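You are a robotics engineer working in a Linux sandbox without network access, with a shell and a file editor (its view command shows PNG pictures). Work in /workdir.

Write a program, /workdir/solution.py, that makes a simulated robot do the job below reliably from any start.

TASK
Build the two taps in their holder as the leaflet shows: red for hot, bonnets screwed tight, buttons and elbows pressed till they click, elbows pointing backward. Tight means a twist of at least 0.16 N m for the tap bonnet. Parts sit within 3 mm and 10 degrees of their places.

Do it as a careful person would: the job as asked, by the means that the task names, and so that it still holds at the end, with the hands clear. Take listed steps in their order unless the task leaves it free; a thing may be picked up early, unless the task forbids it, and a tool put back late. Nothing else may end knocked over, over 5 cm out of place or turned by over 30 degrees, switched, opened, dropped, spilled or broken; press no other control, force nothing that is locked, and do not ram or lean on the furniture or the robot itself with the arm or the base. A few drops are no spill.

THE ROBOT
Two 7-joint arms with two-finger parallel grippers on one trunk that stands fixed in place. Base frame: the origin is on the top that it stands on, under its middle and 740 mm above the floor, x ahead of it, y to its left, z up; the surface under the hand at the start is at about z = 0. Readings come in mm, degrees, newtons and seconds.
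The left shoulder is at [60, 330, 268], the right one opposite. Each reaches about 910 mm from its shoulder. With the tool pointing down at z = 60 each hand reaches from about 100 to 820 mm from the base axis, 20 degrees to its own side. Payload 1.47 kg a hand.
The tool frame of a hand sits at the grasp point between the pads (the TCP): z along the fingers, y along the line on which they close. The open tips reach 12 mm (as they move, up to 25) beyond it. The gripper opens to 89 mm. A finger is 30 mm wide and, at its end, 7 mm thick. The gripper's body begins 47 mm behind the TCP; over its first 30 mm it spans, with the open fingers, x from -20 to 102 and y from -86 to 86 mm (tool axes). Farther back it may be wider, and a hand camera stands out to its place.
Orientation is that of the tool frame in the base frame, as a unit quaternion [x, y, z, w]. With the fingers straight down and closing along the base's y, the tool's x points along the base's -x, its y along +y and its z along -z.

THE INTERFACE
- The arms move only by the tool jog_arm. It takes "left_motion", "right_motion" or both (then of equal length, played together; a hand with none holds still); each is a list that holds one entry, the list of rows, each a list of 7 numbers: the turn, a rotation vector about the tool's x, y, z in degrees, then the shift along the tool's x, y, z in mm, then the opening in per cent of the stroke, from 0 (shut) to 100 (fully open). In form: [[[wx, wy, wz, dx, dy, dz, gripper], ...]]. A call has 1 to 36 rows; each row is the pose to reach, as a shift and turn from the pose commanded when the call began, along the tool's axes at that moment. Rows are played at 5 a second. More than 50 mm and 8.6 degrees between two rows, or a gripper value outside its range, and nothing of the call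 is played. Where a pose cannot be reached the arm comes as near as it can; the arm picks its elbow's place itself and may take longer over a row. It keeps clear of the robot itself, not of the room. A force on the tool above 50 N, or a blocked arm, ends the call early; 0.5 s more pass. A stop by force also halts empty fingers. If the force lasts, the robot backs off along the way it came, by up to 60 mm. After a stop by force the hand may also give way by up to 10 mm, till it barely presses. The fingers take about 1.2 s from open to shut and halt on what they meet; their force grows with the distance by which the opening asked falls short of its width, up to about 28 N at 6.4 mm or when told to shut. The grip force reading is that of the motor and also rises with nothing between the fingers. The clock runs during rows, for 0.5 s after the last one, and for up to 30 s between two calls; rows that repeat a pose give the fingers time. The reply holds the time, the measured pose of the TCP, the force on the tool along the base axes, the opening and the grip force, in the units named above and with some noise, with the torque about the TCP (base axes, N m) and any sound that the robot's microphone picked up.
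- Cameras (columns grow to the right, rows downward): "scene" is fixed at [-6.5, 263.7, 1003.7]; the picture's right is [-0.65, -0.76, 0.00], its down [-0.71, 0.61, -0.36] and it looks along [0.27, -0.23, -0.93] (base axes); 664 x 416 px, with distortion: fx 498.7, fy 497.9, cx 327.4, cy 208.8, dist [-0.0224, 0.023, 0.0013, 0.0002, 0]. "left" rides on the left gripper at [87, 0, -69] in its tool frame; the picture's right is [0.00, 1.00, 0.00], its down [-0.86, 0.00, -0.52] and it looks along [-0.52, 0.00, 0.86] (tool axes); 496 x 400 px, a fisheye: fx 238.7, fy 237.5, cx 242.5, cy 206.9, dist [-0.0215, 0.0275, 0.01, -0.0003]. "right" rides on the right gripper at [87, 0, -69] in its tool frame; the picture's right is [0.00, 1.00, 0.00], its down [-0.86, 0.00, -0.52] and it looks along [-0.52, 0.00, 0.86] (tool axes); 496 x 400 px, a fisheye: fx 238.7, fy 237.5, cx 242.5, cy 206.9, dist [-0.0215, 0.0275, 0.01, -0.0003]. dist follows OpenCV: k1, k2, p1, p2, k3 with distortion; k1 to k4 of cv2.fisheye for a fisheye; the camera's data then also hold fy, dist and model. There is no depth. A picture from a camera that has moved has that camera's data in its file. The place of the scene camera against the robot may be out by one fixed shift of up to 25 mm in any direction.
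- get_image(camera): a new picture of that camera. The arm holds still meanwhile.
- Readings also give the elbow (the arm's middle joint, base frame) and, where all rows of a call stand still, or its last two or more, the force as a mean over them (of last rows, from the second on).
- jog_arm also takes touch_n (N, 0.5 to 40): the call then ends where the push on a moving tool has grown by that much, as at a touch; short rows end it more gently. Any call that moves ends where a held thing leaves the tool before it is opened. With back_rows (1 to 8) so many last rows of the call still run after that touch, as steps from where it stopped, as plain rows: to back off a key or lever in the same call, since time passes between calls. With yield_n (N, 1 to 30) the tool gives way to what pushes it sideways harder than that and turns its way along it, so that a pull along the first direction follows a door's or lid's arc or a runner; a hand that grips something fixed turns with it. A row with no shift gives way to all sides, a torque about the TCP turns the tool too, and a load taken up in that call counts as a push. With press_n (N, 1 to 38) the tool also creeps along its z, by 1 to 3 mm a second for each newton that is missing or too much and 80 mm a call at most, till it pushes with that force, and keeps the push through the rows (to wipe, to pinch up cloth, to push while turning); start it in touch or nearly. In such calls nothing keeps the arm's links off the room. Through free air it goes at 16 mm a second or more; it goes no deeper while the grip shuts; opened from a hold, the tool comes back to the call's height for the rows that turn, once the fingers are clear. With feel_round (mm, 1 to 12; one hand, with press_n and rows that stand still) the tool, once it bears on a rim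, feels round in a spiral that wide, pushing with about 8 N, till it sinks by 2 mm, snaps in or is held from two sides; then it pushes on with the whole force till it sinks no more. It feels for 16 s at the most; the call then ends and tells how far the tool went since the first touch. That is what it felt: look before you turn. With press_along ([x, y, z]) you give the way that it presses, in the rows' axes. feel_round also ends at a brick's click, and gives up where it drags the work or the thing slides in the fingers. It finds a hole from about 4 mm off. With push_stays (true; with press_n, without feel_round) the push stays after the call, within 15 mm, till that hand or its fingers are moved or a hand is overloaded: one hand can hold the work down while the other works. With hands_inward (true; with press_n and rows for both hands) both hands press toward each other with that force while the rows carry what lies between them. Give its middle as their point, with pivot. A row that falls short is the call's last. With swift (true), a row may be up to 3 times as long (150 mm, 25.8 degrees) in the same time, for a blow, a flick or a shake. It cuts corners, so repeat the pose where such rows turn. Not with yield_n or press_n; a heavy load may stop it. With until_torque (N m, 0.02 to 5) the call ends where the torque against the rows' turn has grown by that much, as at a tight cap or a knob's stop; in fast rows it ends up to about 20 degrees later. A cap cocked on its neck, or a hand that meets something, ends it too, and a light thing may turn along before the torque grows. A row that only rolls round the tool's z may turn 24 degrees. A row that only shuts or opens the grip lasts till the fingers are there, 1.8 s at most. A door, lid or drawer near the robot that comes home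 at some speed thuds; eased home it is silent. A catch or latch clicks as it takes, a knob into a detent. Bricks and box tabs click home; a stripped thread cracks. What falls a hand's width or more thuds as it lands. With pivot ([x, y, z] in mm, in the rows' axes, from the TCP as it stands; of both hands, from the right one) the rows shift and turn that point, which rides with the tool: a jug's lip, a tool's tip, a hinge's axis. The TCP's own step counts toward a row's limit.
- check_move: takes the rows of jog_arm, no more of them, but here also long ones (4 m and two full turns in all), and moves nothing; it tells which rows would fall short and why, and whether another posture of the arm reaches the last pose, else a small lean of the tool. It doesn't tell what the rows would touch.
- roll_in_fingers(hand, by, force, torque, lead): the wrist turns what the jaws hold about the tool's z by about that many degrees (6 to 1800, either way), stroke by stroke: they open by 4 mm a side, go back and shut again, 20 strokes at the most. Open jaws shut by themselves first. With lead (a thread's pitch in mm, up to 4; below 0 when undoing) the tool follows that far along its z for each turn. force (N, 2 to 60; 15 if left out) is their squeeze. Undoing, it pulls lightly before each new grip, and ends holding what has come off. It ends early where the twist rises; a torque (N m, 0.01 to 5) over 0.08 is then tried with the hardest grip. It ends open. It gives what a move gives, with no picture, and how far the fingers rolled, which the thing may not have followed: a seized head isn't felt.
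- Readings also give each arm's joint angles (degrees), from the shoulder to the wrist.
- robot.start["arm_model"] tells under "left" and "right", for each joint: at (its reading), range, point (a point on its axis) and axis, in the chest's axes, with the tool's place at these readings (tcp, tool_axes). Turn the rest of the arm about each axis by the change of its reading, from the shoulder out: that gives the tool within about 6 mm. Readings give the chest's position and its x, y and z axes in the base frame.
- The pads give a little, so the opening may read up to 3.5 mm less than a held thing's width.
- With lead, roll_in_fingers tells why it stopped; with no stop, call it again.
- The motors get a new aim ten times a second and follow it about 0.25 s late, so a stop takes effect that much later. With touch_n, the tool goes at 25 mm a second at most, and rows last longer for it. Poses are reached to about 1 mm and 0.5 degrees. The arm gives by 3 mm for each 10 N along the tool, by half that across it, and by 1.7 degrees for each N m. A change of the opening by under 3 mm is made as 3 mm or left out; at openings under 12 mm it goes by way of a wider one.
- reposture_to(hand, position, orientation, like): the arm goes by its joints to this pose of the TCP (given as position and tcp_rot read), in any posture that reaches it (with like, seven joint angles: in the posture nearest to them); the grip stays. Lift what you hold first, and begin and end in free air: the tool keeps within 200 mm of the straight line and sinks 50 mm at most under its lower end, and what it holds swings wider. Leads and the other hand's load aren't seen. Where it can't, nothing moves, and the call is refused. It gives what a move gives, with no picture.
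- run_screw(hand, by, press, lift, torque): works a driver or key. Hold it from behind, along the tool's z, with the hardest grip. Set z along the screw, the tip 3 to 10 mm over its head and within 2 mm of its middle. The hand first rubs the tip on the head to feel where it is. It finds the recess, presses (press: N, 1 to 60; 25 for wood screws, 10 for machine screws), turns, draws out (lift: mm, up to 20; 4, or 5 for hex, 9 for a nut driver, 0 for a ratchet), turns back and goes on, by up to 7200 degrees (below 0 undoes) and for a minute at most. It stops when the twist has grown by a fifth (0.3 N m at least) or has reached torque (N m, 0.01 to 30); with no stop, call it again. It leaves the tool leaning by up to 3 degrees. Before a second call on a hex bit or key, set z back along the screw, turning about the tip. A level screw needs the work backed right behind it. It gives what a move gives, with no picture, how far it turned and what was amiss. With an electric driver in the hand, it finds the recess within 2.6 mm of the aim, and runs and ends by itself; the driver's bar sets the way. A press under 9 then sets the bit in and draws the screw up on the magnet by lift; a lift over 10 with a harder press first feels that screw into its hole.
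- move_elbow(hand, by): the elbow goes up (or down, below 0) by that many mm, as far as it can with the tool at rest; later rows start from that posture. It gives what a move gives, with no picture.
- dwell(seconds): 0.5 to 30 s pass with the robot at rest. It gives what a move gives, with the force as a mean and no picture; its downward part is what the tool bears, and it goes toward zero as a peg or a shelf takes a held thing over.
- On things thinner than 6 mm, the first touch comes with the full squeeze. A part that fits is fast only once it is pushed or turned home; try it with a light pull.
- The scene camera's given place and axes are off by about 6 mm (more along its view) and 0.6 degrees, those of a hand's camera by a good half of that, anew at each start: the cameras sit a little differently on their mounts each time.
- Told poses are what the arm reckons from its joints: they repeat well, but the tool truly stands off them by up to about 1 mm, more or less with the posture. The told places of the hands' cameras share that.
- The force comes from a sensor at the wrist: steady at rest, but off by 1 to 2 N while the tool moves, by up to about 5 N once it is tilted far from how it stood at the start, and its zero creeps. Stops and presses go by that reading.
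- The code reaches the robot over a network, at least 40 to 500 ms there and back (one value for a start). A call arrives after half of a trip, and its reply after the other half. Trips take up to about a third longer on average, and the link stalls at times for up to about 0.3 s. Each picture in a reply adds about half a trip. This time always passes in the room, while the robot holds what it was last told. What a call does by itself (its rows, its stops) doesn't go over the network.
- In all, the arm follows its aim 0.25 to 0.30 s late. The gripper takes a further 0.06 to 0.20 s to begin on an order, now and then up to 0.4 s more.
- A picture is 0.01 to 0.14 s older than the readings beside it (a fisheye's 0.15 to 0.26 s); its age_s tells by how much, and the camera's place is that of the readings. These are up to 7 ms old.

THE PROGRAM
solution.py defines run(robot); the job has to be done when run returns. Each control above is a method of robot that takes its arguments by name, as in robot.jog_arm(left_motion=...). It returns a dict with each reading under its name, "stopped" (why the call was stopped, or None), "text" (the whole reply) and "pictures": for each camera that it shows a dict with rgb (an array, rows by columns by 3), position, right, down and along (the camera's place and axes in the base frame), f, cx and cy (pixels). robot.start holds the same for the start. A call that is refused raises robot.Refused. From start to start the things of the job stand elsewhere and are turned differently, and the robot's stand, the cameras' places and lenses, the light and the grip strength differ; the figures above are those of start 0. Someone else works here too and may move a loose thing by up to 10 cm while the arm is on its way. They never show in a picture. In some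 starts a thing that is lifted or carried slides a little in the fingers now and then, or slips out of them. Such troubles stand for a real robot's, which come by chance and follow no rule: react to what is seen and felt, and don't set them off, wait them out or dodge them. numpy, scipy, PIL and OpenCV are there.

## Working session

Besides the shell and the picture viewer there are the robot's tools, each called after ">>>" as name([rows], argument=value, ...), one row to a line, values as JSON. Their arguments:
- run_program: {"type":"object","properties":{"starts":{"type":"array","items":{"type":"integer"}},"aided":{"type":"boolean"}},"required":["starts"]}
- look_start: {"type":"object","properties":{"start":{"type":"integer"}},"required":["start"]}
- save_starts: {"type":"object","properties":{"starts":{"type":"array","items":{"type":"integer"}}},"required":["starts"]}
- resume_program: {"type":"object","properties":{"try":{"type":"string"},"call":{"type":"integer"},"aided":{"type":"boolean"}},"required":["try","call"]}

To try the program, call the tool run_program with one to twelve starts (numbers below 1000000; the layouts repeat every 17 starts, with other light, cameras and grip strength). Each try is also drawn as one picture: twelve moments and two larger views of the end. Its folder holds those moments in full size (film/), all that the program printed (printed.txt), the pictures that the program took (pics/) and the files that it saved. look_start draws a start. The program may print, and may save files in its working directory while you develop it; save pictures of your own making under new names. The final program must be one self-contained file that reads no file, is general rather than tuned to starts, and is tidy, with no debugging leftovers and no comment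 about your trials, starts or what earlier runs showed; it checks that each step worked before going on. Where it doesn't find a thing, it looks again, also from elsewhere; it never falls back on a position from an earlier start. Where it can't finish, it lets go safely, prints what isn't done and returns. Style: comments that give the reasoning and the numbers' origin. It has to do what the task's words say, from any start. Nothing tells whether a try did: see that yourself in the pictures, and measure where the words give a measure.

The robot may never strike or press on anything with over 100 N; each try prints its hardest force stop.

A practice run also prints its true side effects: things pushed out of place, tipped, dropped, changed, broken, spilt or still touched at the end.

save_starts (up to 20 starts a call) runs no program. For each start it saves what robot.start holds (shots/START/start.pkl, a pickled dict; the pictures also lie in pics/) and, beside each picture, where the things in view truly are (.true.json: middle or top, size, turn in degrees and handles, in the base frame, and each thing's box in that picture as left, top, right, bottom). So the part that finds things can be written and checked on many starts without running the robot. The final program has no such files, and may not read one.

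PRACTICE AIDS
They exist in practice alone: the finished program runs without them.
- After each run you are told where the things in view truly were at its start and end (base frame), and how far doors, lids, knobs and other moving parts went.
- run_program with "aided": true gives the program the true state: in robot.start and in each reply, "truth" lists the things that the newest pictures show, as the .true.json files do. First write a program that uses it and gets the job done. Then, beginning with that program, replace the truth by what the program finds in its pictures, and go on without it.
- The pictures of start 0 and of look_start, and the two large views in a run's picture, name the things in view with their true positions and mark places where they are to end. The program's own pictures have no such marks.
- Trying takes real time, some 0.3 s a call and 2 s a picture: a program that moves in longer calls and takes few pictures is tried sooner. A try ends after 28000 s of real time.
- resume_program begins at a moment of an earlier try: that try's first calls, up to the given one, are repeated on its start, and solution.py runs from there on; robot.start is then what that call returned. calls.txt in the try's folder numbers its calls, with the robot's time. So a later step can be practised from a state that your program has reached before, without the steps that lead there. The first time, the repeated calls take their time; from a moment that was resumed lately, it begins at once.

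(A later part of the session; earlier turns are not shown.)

```bash
cd /workdir; ls; cmp tap.py solution.py && echo same; wc -l src/*.py
```

```text
__pycache__
ba.py
bdrops.py
body.py
build.sh
cam0.py
casts.py
chart.py
chk.py
cmp.py
d.py
dev.py
diag.py
drops.py
e.py
e1.py
e2.py
e3.py
e4.py
ed.py
ex.py
far.py
fit0.py
geo.py
kin0.py
lib0.py
mc.py
mc2.py
mem.py
mount2.pkl
mp.py
nearfoot.py
old.py
ortho.py
pics
rawshots.py
routes.py
rt.py
rt2.py
runs
shots
sol_dev.py
sol_drops.py
solution.py
solution_039.py
springs.py
src
src_bak1
src_bak10
src_bak11
src_bak12
src_bak2
src_bak3
src_bak4
src_bak5
src_bak6
src_bak7
src_bak8
src_bak9
src_nudge
stage.py
start0
survey_dev.py
t1.py
t2.py
t3.py
t318.py
t331.py
t336.py
t343.py
t348.py
t4.py
t5.py
t6.py
t7.py
t8.py
tab.py
tap.py
tap_before.py
tb.py
tb2.py
tb3.py
tb4.py
v
vw.py
same
    78 src/10_base.py
   194 src/20_camera.py
   103 src/25_hand.py
   404 src/30_arm.py
   111 src/40_parts.py
    68 src/50_holder.py
    85 src/55_clutter.py
   438 src/60_finding.py
   276 src/65_grasp.py
   148 src/70_survey.py
   157 src/75_handling.py
   261 src/80_job.py
  2323 total
```

```bash
cd /workdir; ls runs/057_start5098; tail -40 runs/057_start5098/printed.txt; ls runs/057_start5098/pics | tail -60; cat rawshots.py; cat vw.py
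```

```text
calls.txt
film
film.png
pics
printed.txt
solution.py
The blue tap's seal: it is no longer where it was seen.
The blue tap's seal: it was not found.
The blue tap's seal: it was not found.
The blue tap's seal: it was not found.
The blue tap's seal: it was not found.
The blue tap's seal: it was not found.
Stopped: the blue tap's seal could not be fitted. Not done: seal (blue), plunger (red), plunger (blue), spring (red), spring (blue), washer (red), washer (blue), bonnet (red), bonnet (blue), button (red), button (blue), elbow (red), elbow (blue)
893_right.json
893_right.png
896_right.json
896_right.png
900_left.json
900_left.png
903_left.json
903_left.png
906_left.json
906_left.png
911_left.json
911_left.png
914_left.json
914_left.png
917_left.json
917_left.png
925_right.json
925_right.png
928_right.json
928_right.png
931_right.json
931_right.png
934_right.json
934_right.png
937_right.json
937_right.png
940_right.json
940_right.png
946_left.json
946_left.png
949_left.json
949_left.png
953_left.json
953_left.png
959_left.json
959_left.png
964_left.json
964_left.png
967_left.json
967_left.png
970_left.json
970_left.png
974_left.json
974_left.png
978_right.json
978_right.png
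981_right.json
981_right.png
984_right.json
984_right.png
987_right.json
987_right.png
990_right.json
990_right.png
993_right.json
993_right.png
996_right.json
996_right.png
999_right.json
999_right.png
from dev import *
from vw import *
import json,types
def raw(folder,a=0,b=10**9,width=0.0):
    out=[]
    for f in sorted(glob.glob(f'{folder}/pics/*.json'),key=lambda f:int(os.path.basename(f).split('_')[0])):
        n=int(os.path.basename(f).split('_')[0]); side=os.path.basename(f).split('_')[1][:-5]
        if side=='scene' or 'true' in f or not a<=n<=b: continue
        p=json.load(open(f)); p['rgb']=cv2.imread(f[:-4]+'png')[...,::-1]
        C=np.array([[0,1,0],[-0.857,0,-0.515],[-0.515,0,0.857]]).T
        R=Rotation.from_matrix(np.array([p['right'],p['down'],p['along']]).T@C.T).as_matrix()
        arm=types.SimpleNamespace(side=side,pose=pose(R,np.array(p['position'])-R@CAMERA),width=width,mount=np.zeros(7),cast=None)
        s=Shot(p,arm); s.n=n; out.append(s)
    return out
from tap import *
import pickle,glob,sys
def ld(f):
    s=pickle.load(open(f,'rb')); s.rgb=s.rgb.astype(np.float32); s.gauge(); return s
def vcrop(s,c,half,n=300,up=None):
    c=np.asarray(c,float); a=unit(c-s.eye)
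    if up is None: up=-s.axes[:,1]
    r=unit(np.cross(a,up)); d=np.cross(a,r)
    g=np.linspace(-half,half,n); P=c+g[None,:,None]*r+g[:,None,None]*d
    return s.sample(s.project(P),how=cv2.INTER_CUBIC)
def sheet(ims,cols,fn='v/a.png',gain=1.):
    h,w=ims[0].shape[:2]; ims=list(ims)+[np.zeros_like(ims[0])]*(-len(ims)%cols)
    cv2.imwrite(fn,np.clip(np.vstack([np.hstack(ims[i:i+cols]) for i in range(0,len(ims),cols)])[...,::-1]*gain,0,255).astype(np.uint8))
def label(im,t):
    im=np.ascontiguousarray(im); cv2.putText(im,t,(3,14),0,0.45,(255,255,0),1); return im
if __name__=='__main__':
    fs=[f for a in sys.argv[2:] for f in sorted(glob.glob(a))]
    ims=[label(vcrop(s:=ld(f),placed(s.tool,np.array([0,0,30.])),float(sys.argv[1])),f.split('/')[-1][:-4]) for f in fs]
    sheet(ims,4,gain=1.4)
```

```bash
cd /workdir; cat src/60_finding.py
```

```text
# ---------------------------------------------------------------- finding the parts

KINDS = {"orange": ["seal"], "brass": ["washer"], "red": ["plunger", "button", "elbow"],
         "blue": ["plunger", "button", "elbow"]}


class Part:
    """A part: its kind, its colour (white or steel if it has no strong one), its pose and how well that fits."""

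    def __init__(self, kind, colour, T, score=0.0):
        self.kind, self.colour, self.T, self.score = kind, colour, T, score
        self.shape = SHAPES[kind]

    @property
    def middle(self):
        return placed(self.T, self.shape.middle)

    @property
    def cloud(self):
        return placed(self.T, self.shape.cloud)

    def end_for_end(self):
        return Part(self.kind, self.colour, self.T @ pose(UPSIDE_DOWN, self.shape.height * Z), self.score)

    def edges(self, eye, among=()):
        """The edge points that show from an eye, among other parts: the outline by its colour, creases by their shading."""
        edges, outline, visible = (array[0] for array in self.shape.edges(eye[None]))
        for other in among:
            T = np.linalg.inv(other.T) @ self.T
            visible &= other.shape.misses(placed(T, eye[None]), placed(T, edges[None, :, 0] + edges[:, 2]))[1][0]
        drops = outline[:, None, None] * np.array(DROPS.get(self.colour, (0, 0, 0)))
        return np.concatenate([edges, drops], 1)[visible]


def best_views(shots, point, radius, count=6):
    """The nearest pictures that show all round a point."""
    around = point + radius * np.array([X, -X, Y, -Y, 0.5 * Z, -0.3 * Z])
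    shots = sorted(shots, key=lambda shot: np.linalg.norm(shot.eye - point))
    return [shot for shot in shots[:3 * count] if unit(shot.eye - point)[2] > 0.55 and shot.sees(around).all()][:count]


def edge_field(shot, colour, window, zoom):
    """Where a part of the colour may have an edge in a window of a picture, with zoom pixels to the millimetre."""
    if colour in HUES:
        # The colour's strength is scaled to run from 0 to 1; blurred as it is, its edge then has a slope of a quarter.
        strength = np.maximum(cv2.GaussianBlur(shot.rgb[window], (0, 0), 0.8) @ np.float32(DROPS[colour]), 0)
        most, tint = (cv2.dilate(image, np.ones((7, 7))) for image in (strength, shot.tints([colour], window)))
        return -4 * np.dstack(np.gradient(strength)[::-1]) * (tint / (most + 3))[..., None]
    # White and steel may be lighter or darker than what is behind them, so only an edge's direction counts.
    texture = shot.texture(1.0 if colour == "steel" else 0.6, window)
    field = texture[..., :2] / (texture[..., 2:] + 8 * shot.grain)
    # Wire glints in spots, which tells a coil from the straight edge of something else.
    return field * np.minimum(shot.spots(1.5 * zoom, window) / 1.5, 1)[..., None] if colour == "steel" else field


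def match(kind, colour, poses, views, within, step):
    """Of the poses, each shifted on the level by up to within, the one whose edges the pictures bear out best."""
    shape, steps = SHAPES[kind], np.arange(-within, within + 0.01, step)
    offsets = np.array([(x, y, 0) for x in steps for y in steps if np.hypot(x, y) < within + step])
    scores, counts = np.zeros((len(poses), len(offsets))), np.zeros(len(poses))
    middle = placed(poses, shape.middle[None]).mean((0, 1))
    for shot in views:
        edges, outline, visible = shape.edges(placed(np.linalg.inv(poses), shot.eye[None])[:, 0])
        shows = outline if colour in HUES else visible
        which = np.nonzero(shows)[0]
        uv, _, normal = shot.trace(carried(poses[which], edges[shows]))
        low, high = (np.clip(bound, 0, shot.rgb.shape[1::-1]).astype(int) for bound in (uv.min(0) - 30, uv.max(0) + 30))
        field = edge_field(shot, colour, np.s_[low[1]:high[1], low[0]:high[0]], shot.scale[0] / np.linalg.norm(middle - shot.eye))
        if colour not in HUES:
            normal = np.c_[normal[:, 0] ** 2 - normal[:, 1] ** 2, 2 * normal[:, 0] * normal[:, 1]]
        # The shifts are taken a hundred at a time, to spare memory.
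        shifts = shot.project(middle + offsets) - shot.project(middle) - low
        for some in (np.s_[first:first + 100] for first in range(0, len(shifts), 100)):
            fits = np.einsum("ijk,ik->ij", shot.sample(np.float32(uv)[:, None] + np.float32(shifts[some]), field), np.float32(normal))
            scores[:, some] += np.add.reduceat(fits, np.searchsorted(which, np.arange(len(poses))))
        counts += shows.sum(1)
    # An edge that is not there counts against the pose, so that a larger shape does not win by its size.
    # Few things lie upside down, so that needs more proof.
    gain = scores - (((0.05 if shape.coils else 0.3) + 0.08 * (poses[:, 2, 2] < -0.5)) * counts)[:, None]
    best, offset = np.unravel_index(gain.argmax(), gain.shape)
    return Part(kind, colour, shifted(poses[best], offsets[offset]), scores[best, offset] / counts[best]), gain.max() / len(views)


def recognise(kinds, colour, place, floors, shots, within=6.0):
    """The part, in one of its resting poses near a place, that fits the pictures best; None if they do not show it."""
    fits = []
    for kind in kinds:
        shape = SHAPES[kind]
        views = best_views(shots, place * (1, 1, 0) + (floors[0] + shape.middle[2]) * Z, shape.radius + 5)
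        poses = np.array([pose(turn(Z, yaw), (*place[:2], floor)) @ rest for floor in floors for rest in shape.rests
                          for yaw in ([0] if shape.round and abs(rest[2, 2]) > 0.99 else range(0, 360, 15))])
        if views:
            fits.append(match(kind, colour, poses, views, within, 1.2))
    return max(fits, key=lambda fit: fit[1])[0] if fits else None


def lying_spring(middle, views):
    """The spring that best fits lying near a point. From above, its upper wires are stripes 3.5 mm apart."""
    steps, yaws = np.arange(-18, 18.1, 0.5), np.arange(0, 180, 7.5)
    offsets = np.stack(np.meshgrid(steps, steps, [3.5], indexing="ij"), -1)[:, :, 0]
    waves = np.exp(2j * np.pi / 3.5 * (offsets @ turn(Z, yaws[:, None])[:, :, 0].T))
    stripes = np.zeros(waves.shape)
    for shot in views:
        light = shot.sample(shot.project(middle + offsets), shot.light())
        light -= cv2.GaussianBlur(light, (0, 0), 4)
        stripes += np.abs(ndimage.gaussian_filter(light[..., None] * waves, (7, 7, 0))) / len(views)
    stripes[np.linalg.norm(offsets, axis=2) > 11] = 0
    i, j, k = np.unravel_index(stripes.argmax(), stripes.shape)
    # The wire's helix runs 5 degrees askew. A standing spring has stripes every way, which counts against it;
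    # what is left is 0.03 or more for a lying one and under 0.02 for an edge of something else.
    T = pose(turn(Z, yaws[k] - 5) @ LYING, middle + offsets[i, j] * (1, 1, 0)) @ pose(p=-SHAPES["spring"].middle)
    return Part("spring", "steel", T, 12 * (stripes[i, j, k] - 2.5 * np.median(stripes[i, j])))


def spring_at(place, floors, shots):
    """The spring, standing or lying, that fits a place best; None if the pictures do not show the place."""
    standing = recognise(["spring"], "steel", place, floors, shots, 3.6)
    if standing is None:
        return None
    lying = lying_spring(standing.middle - Z, best_views(shots, standing.middle, 10, 4))
    return lying if lying.score > 0.3 else standing


def refine(part, shots, tilt=0.0, rise=0.0, among=()):
    """Fits a part's pose closely, by the edges that other parts do not hide.

    tilt (degrees) and rise (mm) say how freely it may leave the pose it has.
    """
    middle, start = part.middle, part.T
    if part.shape.coils:
        # Thin wire has no edges to speak of, so the search is repeated in finer steps.
        views = best_views(shots, middle, 10) or shots
        return match(part.kind, part.colour, start[None], views, 1.5, 0.3)[0] if abs(start[2, 2]) > 0.9 else lying_spring(middle, views)

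    def place(x, shot):
        return pose(turn(x[3:], 1), middle + x[:3]) @ shifted(start, -middle)

    x, agree = adjust(place, lambda eye: part.edges(eye, among), np.array([5, 5, rise, tilt, tilt, 15]) + 0.001, shots, (3, 2, 2))
    return Part(part.kind, part.colour, place(x, None), agree)


def settle(part, shots):
    """A loose part's pose, closely. It lies as it would on a level unless it plainly leans on an edge."""
    free = part
    for _ in range(2):
        free = refine(free, shots, tilt=10, rise=3)
    leaning = np.linalg.norm(rotvec(free.T[:3, :3] @ part.T[:3, :3].T)[:2]) > 8
    level = refine(part, shots, rise=0.5)
    part = free if leaning and free.score > level.score + 0.05 else level
    return part.end_for_end() if part.kind == "button" and hole_below(part, shots) < 0 else part


def hole_below(button, shots):
    """Above 0 if the dark hole that takes the stem is in the button's lower end, as far as either end shows."""
    proof = 0.0
    for shot, (height, out) in itertools.product(shots, ((0, -1), (button.shape.height, 1))):
        face = placed(button.T, ring(height * Z, 8, BRIGHT)[:, 0])
        facing = out * button.T[:3, 2] @ unit(shot.eye - face.mean(0))
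        if facing > 0.2 and shot.sees(face).all():
            # From the side the hole is a mere slit, so the darkest spot near the middle stands for it.
            bright = cv2.GaussianBlur(shot.rgb.max(2), (0, 0), 0.7)
            hole, face = (shot.sample(shot.project(points)[None], bright) for points in (placed(button.T, tube(3, height - 1, height + 1, 0.7)), face))
            # It has 0.55 of the face's brightness, against 0.95 on the plain end.
            proof -= out * facing * (0.76 - hole.min() / np.median(face))
    return proof


def looked_down_on(shot, grid, z):
    """The window of a grid that lies under a picture, its points at a height, and how well the picture shows each."""
    window = tuple(slice(*np.searchsorted(axis, middle + np.array([-1.2, 1.2]) * shot.eye[2]))
                   for axis, middle in zip((grid[:, 0, 0], grid[0, :, 1]), shot.eye))
    points = grid[window] + z * Z
    return window, points, shot.sees(points) * np.clip(unit(shot.eye - points)[..., 2] - 0.6, 0, 1)


def plan_views(shots, low, high, levels):
    """Maps of the bench at some heights, 2 mm to a cell: each strong colour, how spotted it is and how dark."""
    grid = np.stack(np.meshgrid(*(np.arange(a, b, 2.0) for a, b in zip(low, high)), [0], indexing="ij"), -1)[:, :, 0]
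    total = np.zeros((len(levels), *grid.shape[:2], 7), np.float32)
    for shot in shots:
        light = shot.light()
        images = shot.tints(HUES), np.dstack([shot.spots(3 * shot.scale[0] / shot.eye[2]),
                                              np.percentile(light[:220], 75) - light, np.ones_like(light)])
        for level, z in zip(total, levels):
            window, points, weight = looked_down_on(shot, grid, z)
            if weight.size:
                uv = shot.project(points)
                level[window] += weight[..., None] * np.dstack([shot.sample(uv, image) for image in images])
    maps = np.moveaxis(total[..., :-1] / (total[..., -1:] + 0.03), -1, 0)
    return grid, dict(zip((*HUES, "spots", "dark"), maps), seen=total[0, ..., -1])


def edge_maps(shots, grid, levels):
    """Maps of the direction of edges, at twice its angle; an edge is sharp only in the map of its own height."""
    total, seen = np.zeros((len(levels), *grid.shape[:2]), np.complex64), np.zeros((len(levels), *grid.shape[:2]), np.float32)
    for shot in shots:
        texture = shot.texture(1.0)
        field = texture[..., :2] / (texture[..., 2:] + 8 * shot.grain)
        for k, z in enumerate(levels):
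            window, points, weight = looked_down_on(shot, grid, z)
            if weight.size:
                uv = shot.project(points)
                ahead = unit(shot.project(points + X) - uv) @ (1, 1j)
                total[k][window] -= weight * (shot.sample(uv, field) @ (1, -1j)) * ahead ** 2
                seen[k][window] += weight
    total /= seen + 0.1
    return total


def block_in(shots, grid, floors):
    """The block, standing or fallen, that fits best anywhere over a grid; None if none does."""
    shape, corner = SHAPES["whole block"], grid[0, 0]
    maps = np.pad(edge_maps(shots, grid, range(0, 106, 5)), ((0, 0), (60, 60), (60, 60)))

    def hunt(T, moves, rows, columns):
        """The block, moved about its middle in each of the ways and then shifted over so many cells, that fits the maps best."""
        middle, best = placed(T, shape.middle), Part("block", "white", T)
        edges, _, visible = shape.edges(placed(np.linalg.inv(T), middle + 400 * Z[None]))
        edges = edges[visible & (np.abs(edges[:, :, 1] @ T[2, :3]) < 0.5)][::3]
        for T in [shifted(move @ shifted(T, -middle), middle) for move in moves]:
            cells = np.rint((placed(T, edges[:, 0]) - corner) / (2, 2, 5)).astype(int) + (60, 60, 0)
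            ways = (unit(edges[:, 1] @ T[:2, :3].T) @ (1, -1j)).astype(np.complex64) ** 2
            score = sum(way * maps[min(k, 21), i:i + rows, j:j + columns] for (i, j, k), way in zip(cells.clip(0), ways)).real / len(ways)
            if score.max() > best.score:
                best = Part("block", "white", shifted(T, 2 * np.r_[np.unravel_index(score.argmax(), score.shape), 0]), score.max())
        return best

    def closely(block, free):
        poses = np.array([pose(turn(Z, yaw), block.middle) @ shifted(block.T, -block.middle) for yaw in range(-3, 4)])
        block = Part("block", "white", match("whole block", "white", poses, views, 2.4, 1.2)[0].T)
        for _ in range(2):
            block = refine(block, views, tilt=10 * free, rise=3 * free)
        return block

    yaws = [pose(turn(Z, yaw)) for yaw in range(0, 360, 4)]
    rough = max((hunt(shifted(rest, corner + floor * Z), yaws, *grid.shape[:2]) for floor in floors for rest in shape.rests),
                key=lambda block: block.score)
    views = best_views(shots, rough.middle, 20)
    if not views:
        return None
    best = closely(rough, rough.T[2, 2] < 0.99 or rough.T[2, 3] > 1)
    if best.score < 0.6:
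        # It may lean any way on the holder or on another part.
        moves = [pose(turn(np.array(angles), 1), (-14, -14, rise)) for rise in range(-15, 11, 5)
                 for angles in itertools.product(range(-24, 25, 6), range(-30, 31, 6), range(-12, 13, 4))]
        best = max(best, closely(hunt(rough.T, moves, 15, 15), True), key=lambda block: block.score)
    return best if best.score > 0.35 else None


def board_in(shots, grid, dark):
    """The parts board, a dark rectangle of 220 by 190 mm, or None."""
    # What a disc of 70 mm cannot enter is a part at the board's edge.
    inner = ndimage.distance_transform_edt(ndimage.binary_fill_holes(dark)) > 17
    labels, count = ndimage.label(inner)
    for label in range(1, count + 1):
        middle, size, angle = cv2.minAreaRect(grid[labels == label][:, :2].astype(np.float32))
        if abs(min(size) + 70 - 190) < 15 and abs(max(size) + 70 - 220) < 15:
            first = pose(turn(Z, angle + 90 * (size[1] > size[0])), (*middle, 0))
            corners = np.array([(110, 95, BOARD), (-110, 95, BOARD), (-110, -95, BOARD), (110, -95, BOARD)])
            edges = np.concatenate([line(a, b, np.cross(unit(b - a), Z), -BRIGHT, 20) for a, b in zip(corners, np.roll(corners, -1, 0))])

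            def place(x, shot):
                return first @ pose(turn(Z, x[2]), (*x[:2], 0))

            return place(adjust(place, lambda eye: edges, (5, 5, 3), best_views(shots, first[:3, 3], 20), (4, 2))[0], None)
    return None


class Bench:
    """What is known to stand where."""

    def __init__(self, arms):
        # The mast between the arms with its foot and bracket, and the arms' feet with their flanges and plugs.
        # A wall behind the mast keeps the arms in front of it.
        self.fixed = [tube(30, 600, 600, 1.5), tube(50, 48, 48, 1.5), box((-110, -35, 103), (67, 35, 103), 1.5),
                      box((-250, -25, 600), (0, 25, 600), 1.5)]
        self.fixed += [cloud + arm.foot for arm in arms for cloud in (
            tube(65, 22, 22, 1.5), tube(50, 200, 200, 1.5), box((-100, -40, 70), (-45, 40, 70), 1.5))]
        self.holder = self.board = None
        self.missed = []   # the kinds of the parts that have gone missing, and where they last were
        self.sweeps = 0    # how often the whole bench has been searched for one
        self.tried = []    # the places from which the part that is now wanted was to be taken
        self.clutter, self.rails, self.pegs = [], [], []
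        self.loose, self.fitted = [], []
        self.specks = []   # small grey things, which may be springs that were not seen well enough

    def room(self, without=None):
        clouds = self.fixed + self.clutter + self.rails + self.pegs
        clouds += [part.cloud for part in self.loose + self.fitted if part is not without]
        clouds += [tube(3, 10, 10, 1) + speck.T[:3, 3] for speck in self.specks if speck is not without]
        if self.holder is not None:
            # The plate, the tabs by which it is screwed down, and the sockets.
            clouds += [placed(self.holder, cloud) for cloud in (
                box((-49, -84, PLATE), (67, 84, PLATE), 1), box((-12, -104, PLATE), (12, 104, PLATE), 1),
                *(tube(14, SOCKET_TOP, SOCKET_TOP, 1, (0, y)) for y in TAPS))]
        if self.board is not None:
            clouds.append(placed(self.board, box((-110, -95, BOARD), (110, 95, BOARD), 1)))
        # Till stock is taken, the block counts as the tallest loose part; any part may come to stand on the board.
        tallest = max([SHAPES["bonnet"].height] + [part.shape.height for part in self.loose]) if self.clutter else 56
        return Room(clouds, tallest + BOARD + 4)

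    def floors(self, point, margin=12):
        """The heights on which something at a point may stand."""
        heights = [0.0]
        for T, middle, half, top in ((self.board, (0, 0), (110, 95), BOARD), (self.holder, (9, 0), (58, 84), PLATE)):
            if T is not None:
                inside = (half - np.abs(placed(np.linalg.inv(T), point)[:2] - middle)).min()
                heights = [top] if inside > margin else heights + [top] * int(inside > -margin)
        return heights

    def clearings(self, room):
        """Places on the bare bench near the holder with 50 mm free all round, the roomiest first."""
        free = ndimage.distance_transform_edt(room.grown[1] == 0)
        places = np.array([(x, self.holder[1, 3] + y, 0) for x in range(160, 481, 20) for y in range(-400, 401, 20)])
        width = free.take(room.cells(places)).clip(None, 130) - np.linalg.norm(places - self.holder[:3, 3], axis=1) / 20
        found = []
        for place in places[np.argsort(-width)]:
            if free.take(room.cells(place)) > 50 and all(np.linalg.norm(place - other) > 90 for other in found):
                found.append(place)
        return found

    def candidates(self, kind, colour):
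        """The loose parts that may be the one wanted, the likeliest first; one that was tried in vain may be a false sighting."""
        parts = [part for part in self.loose if part.kind == kind and (part.colour == colour or part.colour not in SIDES)]
        specks = [speck for speck in self.specks if speck.kind == kind and speck.score > 0]
        return sorted(parts + specks, key=lambda part: (
            sum(np.linalg.norm(part.middle - place) < 8 for place in self.tried), part in specks, -part.score))

    def forget(self, part):
        self.loose, self.specks = ([other for other in group if other is not part] for group in (self.loose, self.specks))

    def chart(self, shots):
        """Takes stock of the whole bench. The parts lie within 490 mm to either side of the holder."""
        points = clutter_in(shots)
        leaflet, on_it = leaflet_in(points)
        points = points[~on_it]
        # What the pictures do not cover is kept clear of: the wall 445 mm behind the holder, the bins along it left
        # of the leaflet, cartons there from 630 mm ahead of the robot, and the next workplace's leaflet to either side.
        x, y = self.holder[:2, 3]
        unseen = [box((x + 445, -1000, 2000), (850, 1000, 2000), 2), box((min(x + 395, 630), y + 225, 100), (750, 900, 100), 2),
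                  *(box((x + 170, y + side * 560, 280), (750, y + side * 1000, 280), 2) for side in (1, -1))]
        # What is higher than the block, the tallest of the parts, is clutter for sure.
        self.clutter = [leaflet, filled(points[points[:, 2] > 64]), *unseen]
        self.scan(shots, np.array([300, y, 0]), np.array([340, 490]), close=False)
        # Low edges that belong to no part are clutter too.
        parts = spatial.KDTree(np.concatenate([part.cloud[:, :2] for part in self.loose] + [np.zeros((1, 2))]))
        self.clutter.append(filled(points[parts.query(points[:, :2])[0] > 16]))
        things = spatial.KDTree(np.concatenate(self.clutter)[:, :2])
        self.specks = [speck for speck in self.specks if things.query(speck.middle[:2])[0] > 10]

    def scan(self, shots, middle, half, close):
        """Looks for loose parts within half (x and y) of a point, and takes down what it finds."""
        grid, maps = plan_views(shots, middle[:2] - half, middle[:2] + half, (7, 20))
        local = placed(np.linalg.inv(self.holder), grid)
        side = np.sign(local[..., 1])
        local[..., 1] *= side
        if self.board is None:
            self.board = board_in(shots, grid, (maps["dark"][0] > 0.4) & (np.abs(local[..., :2] - (9, 0)) > (64, 90)).any(-1))
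        # Nothing is looked for at the rim of what was seen, nor off the bench, which ends 345 mm in front of
        # the holder and 550 to its right, nor among the things of the next workplace to the left.
        seen, off = maps["seen"] > (0.5 if close else 0.2), grid - self.holder[:3, 3]
        inner = ndimage.binary_erosion(seen, iterations=8) & (off[..., 0] > -345) & (off[..., 1] > -545) & (off[..., 1] < 510)
        taken = ~seen | (np.linalg.norm(local[..., :2] - (0, SPACING), axis=-1) < 16)

        def cells(points):
            return tuple(np.rint((points[..., :2] - grid[0, 0, :2]) / 2).astype(int).clip(0, np.array(taken.shape) - 1).T)

        def take(cloud, margin):
            free = np.ones_like(taken)
            free[cells(cloud)] = False
            taken[ndimage.distance_transform_edt(free) <= margin / 2] = True

        def peaks(level, least):
            spots = maps["spots"][level]
            top = (spots == ndimage.maximum_filter(spots, 7)) & (spots > least) & inner & ~taken
            return grid[top][np.argsort(-spots[top])]

        take(np.concatenate(self.fixed + self.clutter + [part.cloud for part in self.fitted]), 3)
        label = (np.abs(local[..., :2] - (-34, SPACING)) < (14, 31)).all(-1)
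        found = []
        for colour, kinds in KINDS.items():
            labels, count = ndimage.label((maps[colour].max(0) > 0.5) & ~taken & ~(label & (side == SIDES.get(colour))))
            for patch in (labels == k + 1 for k in range(count)):
                # The smallest part, a washer on its edge, covers 90 square mm; an elbow, blurred by its height, 1300.
                if 12 < patch.sum() < 400 and inner[patch].any():
                    place = grid[patch].mean(0)
                    part = recognise(kinds, colour, place, self.floors(place) + [RAIL] * (colour == "brass"), shots)
                    if part is not None and part.score > 0.35:
                        found.append(part)
        if self.board is not None and not self.rails:
            # Rails and pegs are as dark as the board. A rail lies under each washer, a peg 55 mm from it across the board's middle.
            for part in found:
                if part.kind == "washer" and part.T[2, 3] > PLATE + 1:
                    x, y, _ = placed(np.linalg.inv(self.board), part.middle)
                    self.rails.append(placed(self.board, box((x - 15, y - 4, RAIL), (x + 15, y + 4, RAIL), 1)))
                    self.pegs.append(placed(self.board, tube(3.5, 15, 15, 1, (x - 55 * np.sign(x), y))))
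        for cloud in [part.cloud for part in found] + self.rails:
            take(cloud, 5)
        # The labels' letters, the screws in the tabs and the corners of plate and board make spots too.
        taken |= label | (np.linalg.norm(local[..., :2] - (0, 97), axis=-1) < 14)
        take(placed(self.holder, np.array([(x, y, 0) for x in (-49, 67) for y in (-84, 84)])), 6)
        if self.board is not None:
            take(placed(self.board, np.array([(x, y, 0) for x in (-110, 110) for y in (-95, 95)])), 6)
        block = None if self.fitted else block_in(shots, grid, (0, PLATE, 20))
        if block is not None:
            found.append(block)
            take(block.cloud, 8)
        for place in peaks(1, 2.5):
            if not taken[cells(place)]:
                # A lying bonnet makes spots only at its corners, 21 mm from its middle.
                part = recognise(["bonnet"], "white", place, self.floors(place), shots, 21)
                if part is not None and part.score > 0.5 and not taken[cells(part.middle)]:
                    found.append(part)
                    take(part.cloud, 6)
        specks = []
        take(np.concatenate(self.clutter), 10)
        for place in peaks(0, 1.8):
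            part = None if taken[cells(place)] else spring_at(place, self.floors(place), shots)
            on_peg = any(np.linalg.norm((peg.mean(0) - place)[:2]) < 6 for peg in self.pegs)
            if part is not None and part.score > (0.5 if on_peg else 0.3):
                found.append(part)
                take(part.cloud, 4)
            elif part is not None:
                # From afar a spring on the grey bench is no more than a speck; on the dark board it mostly stands out.
                likely = 0 if close or on_peg else 0.3 if max(self.floors(place, 0)) else 1
                specks.append(Part("spring", "steel", pose(p=place + max(self.floors(place, 0)) * Z),
                                   likely * (part.score + 0.1 * maps["spots"][0][cells(place)])))

        def same_place(a, b):
            return np.linalg.norm((a.middle - b.middle)[:2]) < 12

        # Close pictures show their middle well. Elsewhere they are no better than those before, and a miss proves nothing.
        known = [part for part in self.loose if not close or np.linalg.norm((part.middle - middle)[:2]) > 45]
        found = [new for new in found if not any(same_place(old, new) and old.kind != new.kind and old.score > new.score for old in known)]
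        self.loose = [old for old in known if not any(same_place(old, new) for new in found)] + found
        self.specks = [speck for speck in [old for old in self.specks if not inner[cells(old.middle)]] + specks
                       if not any(same_place(speck, part) for part in self.loose)]
```

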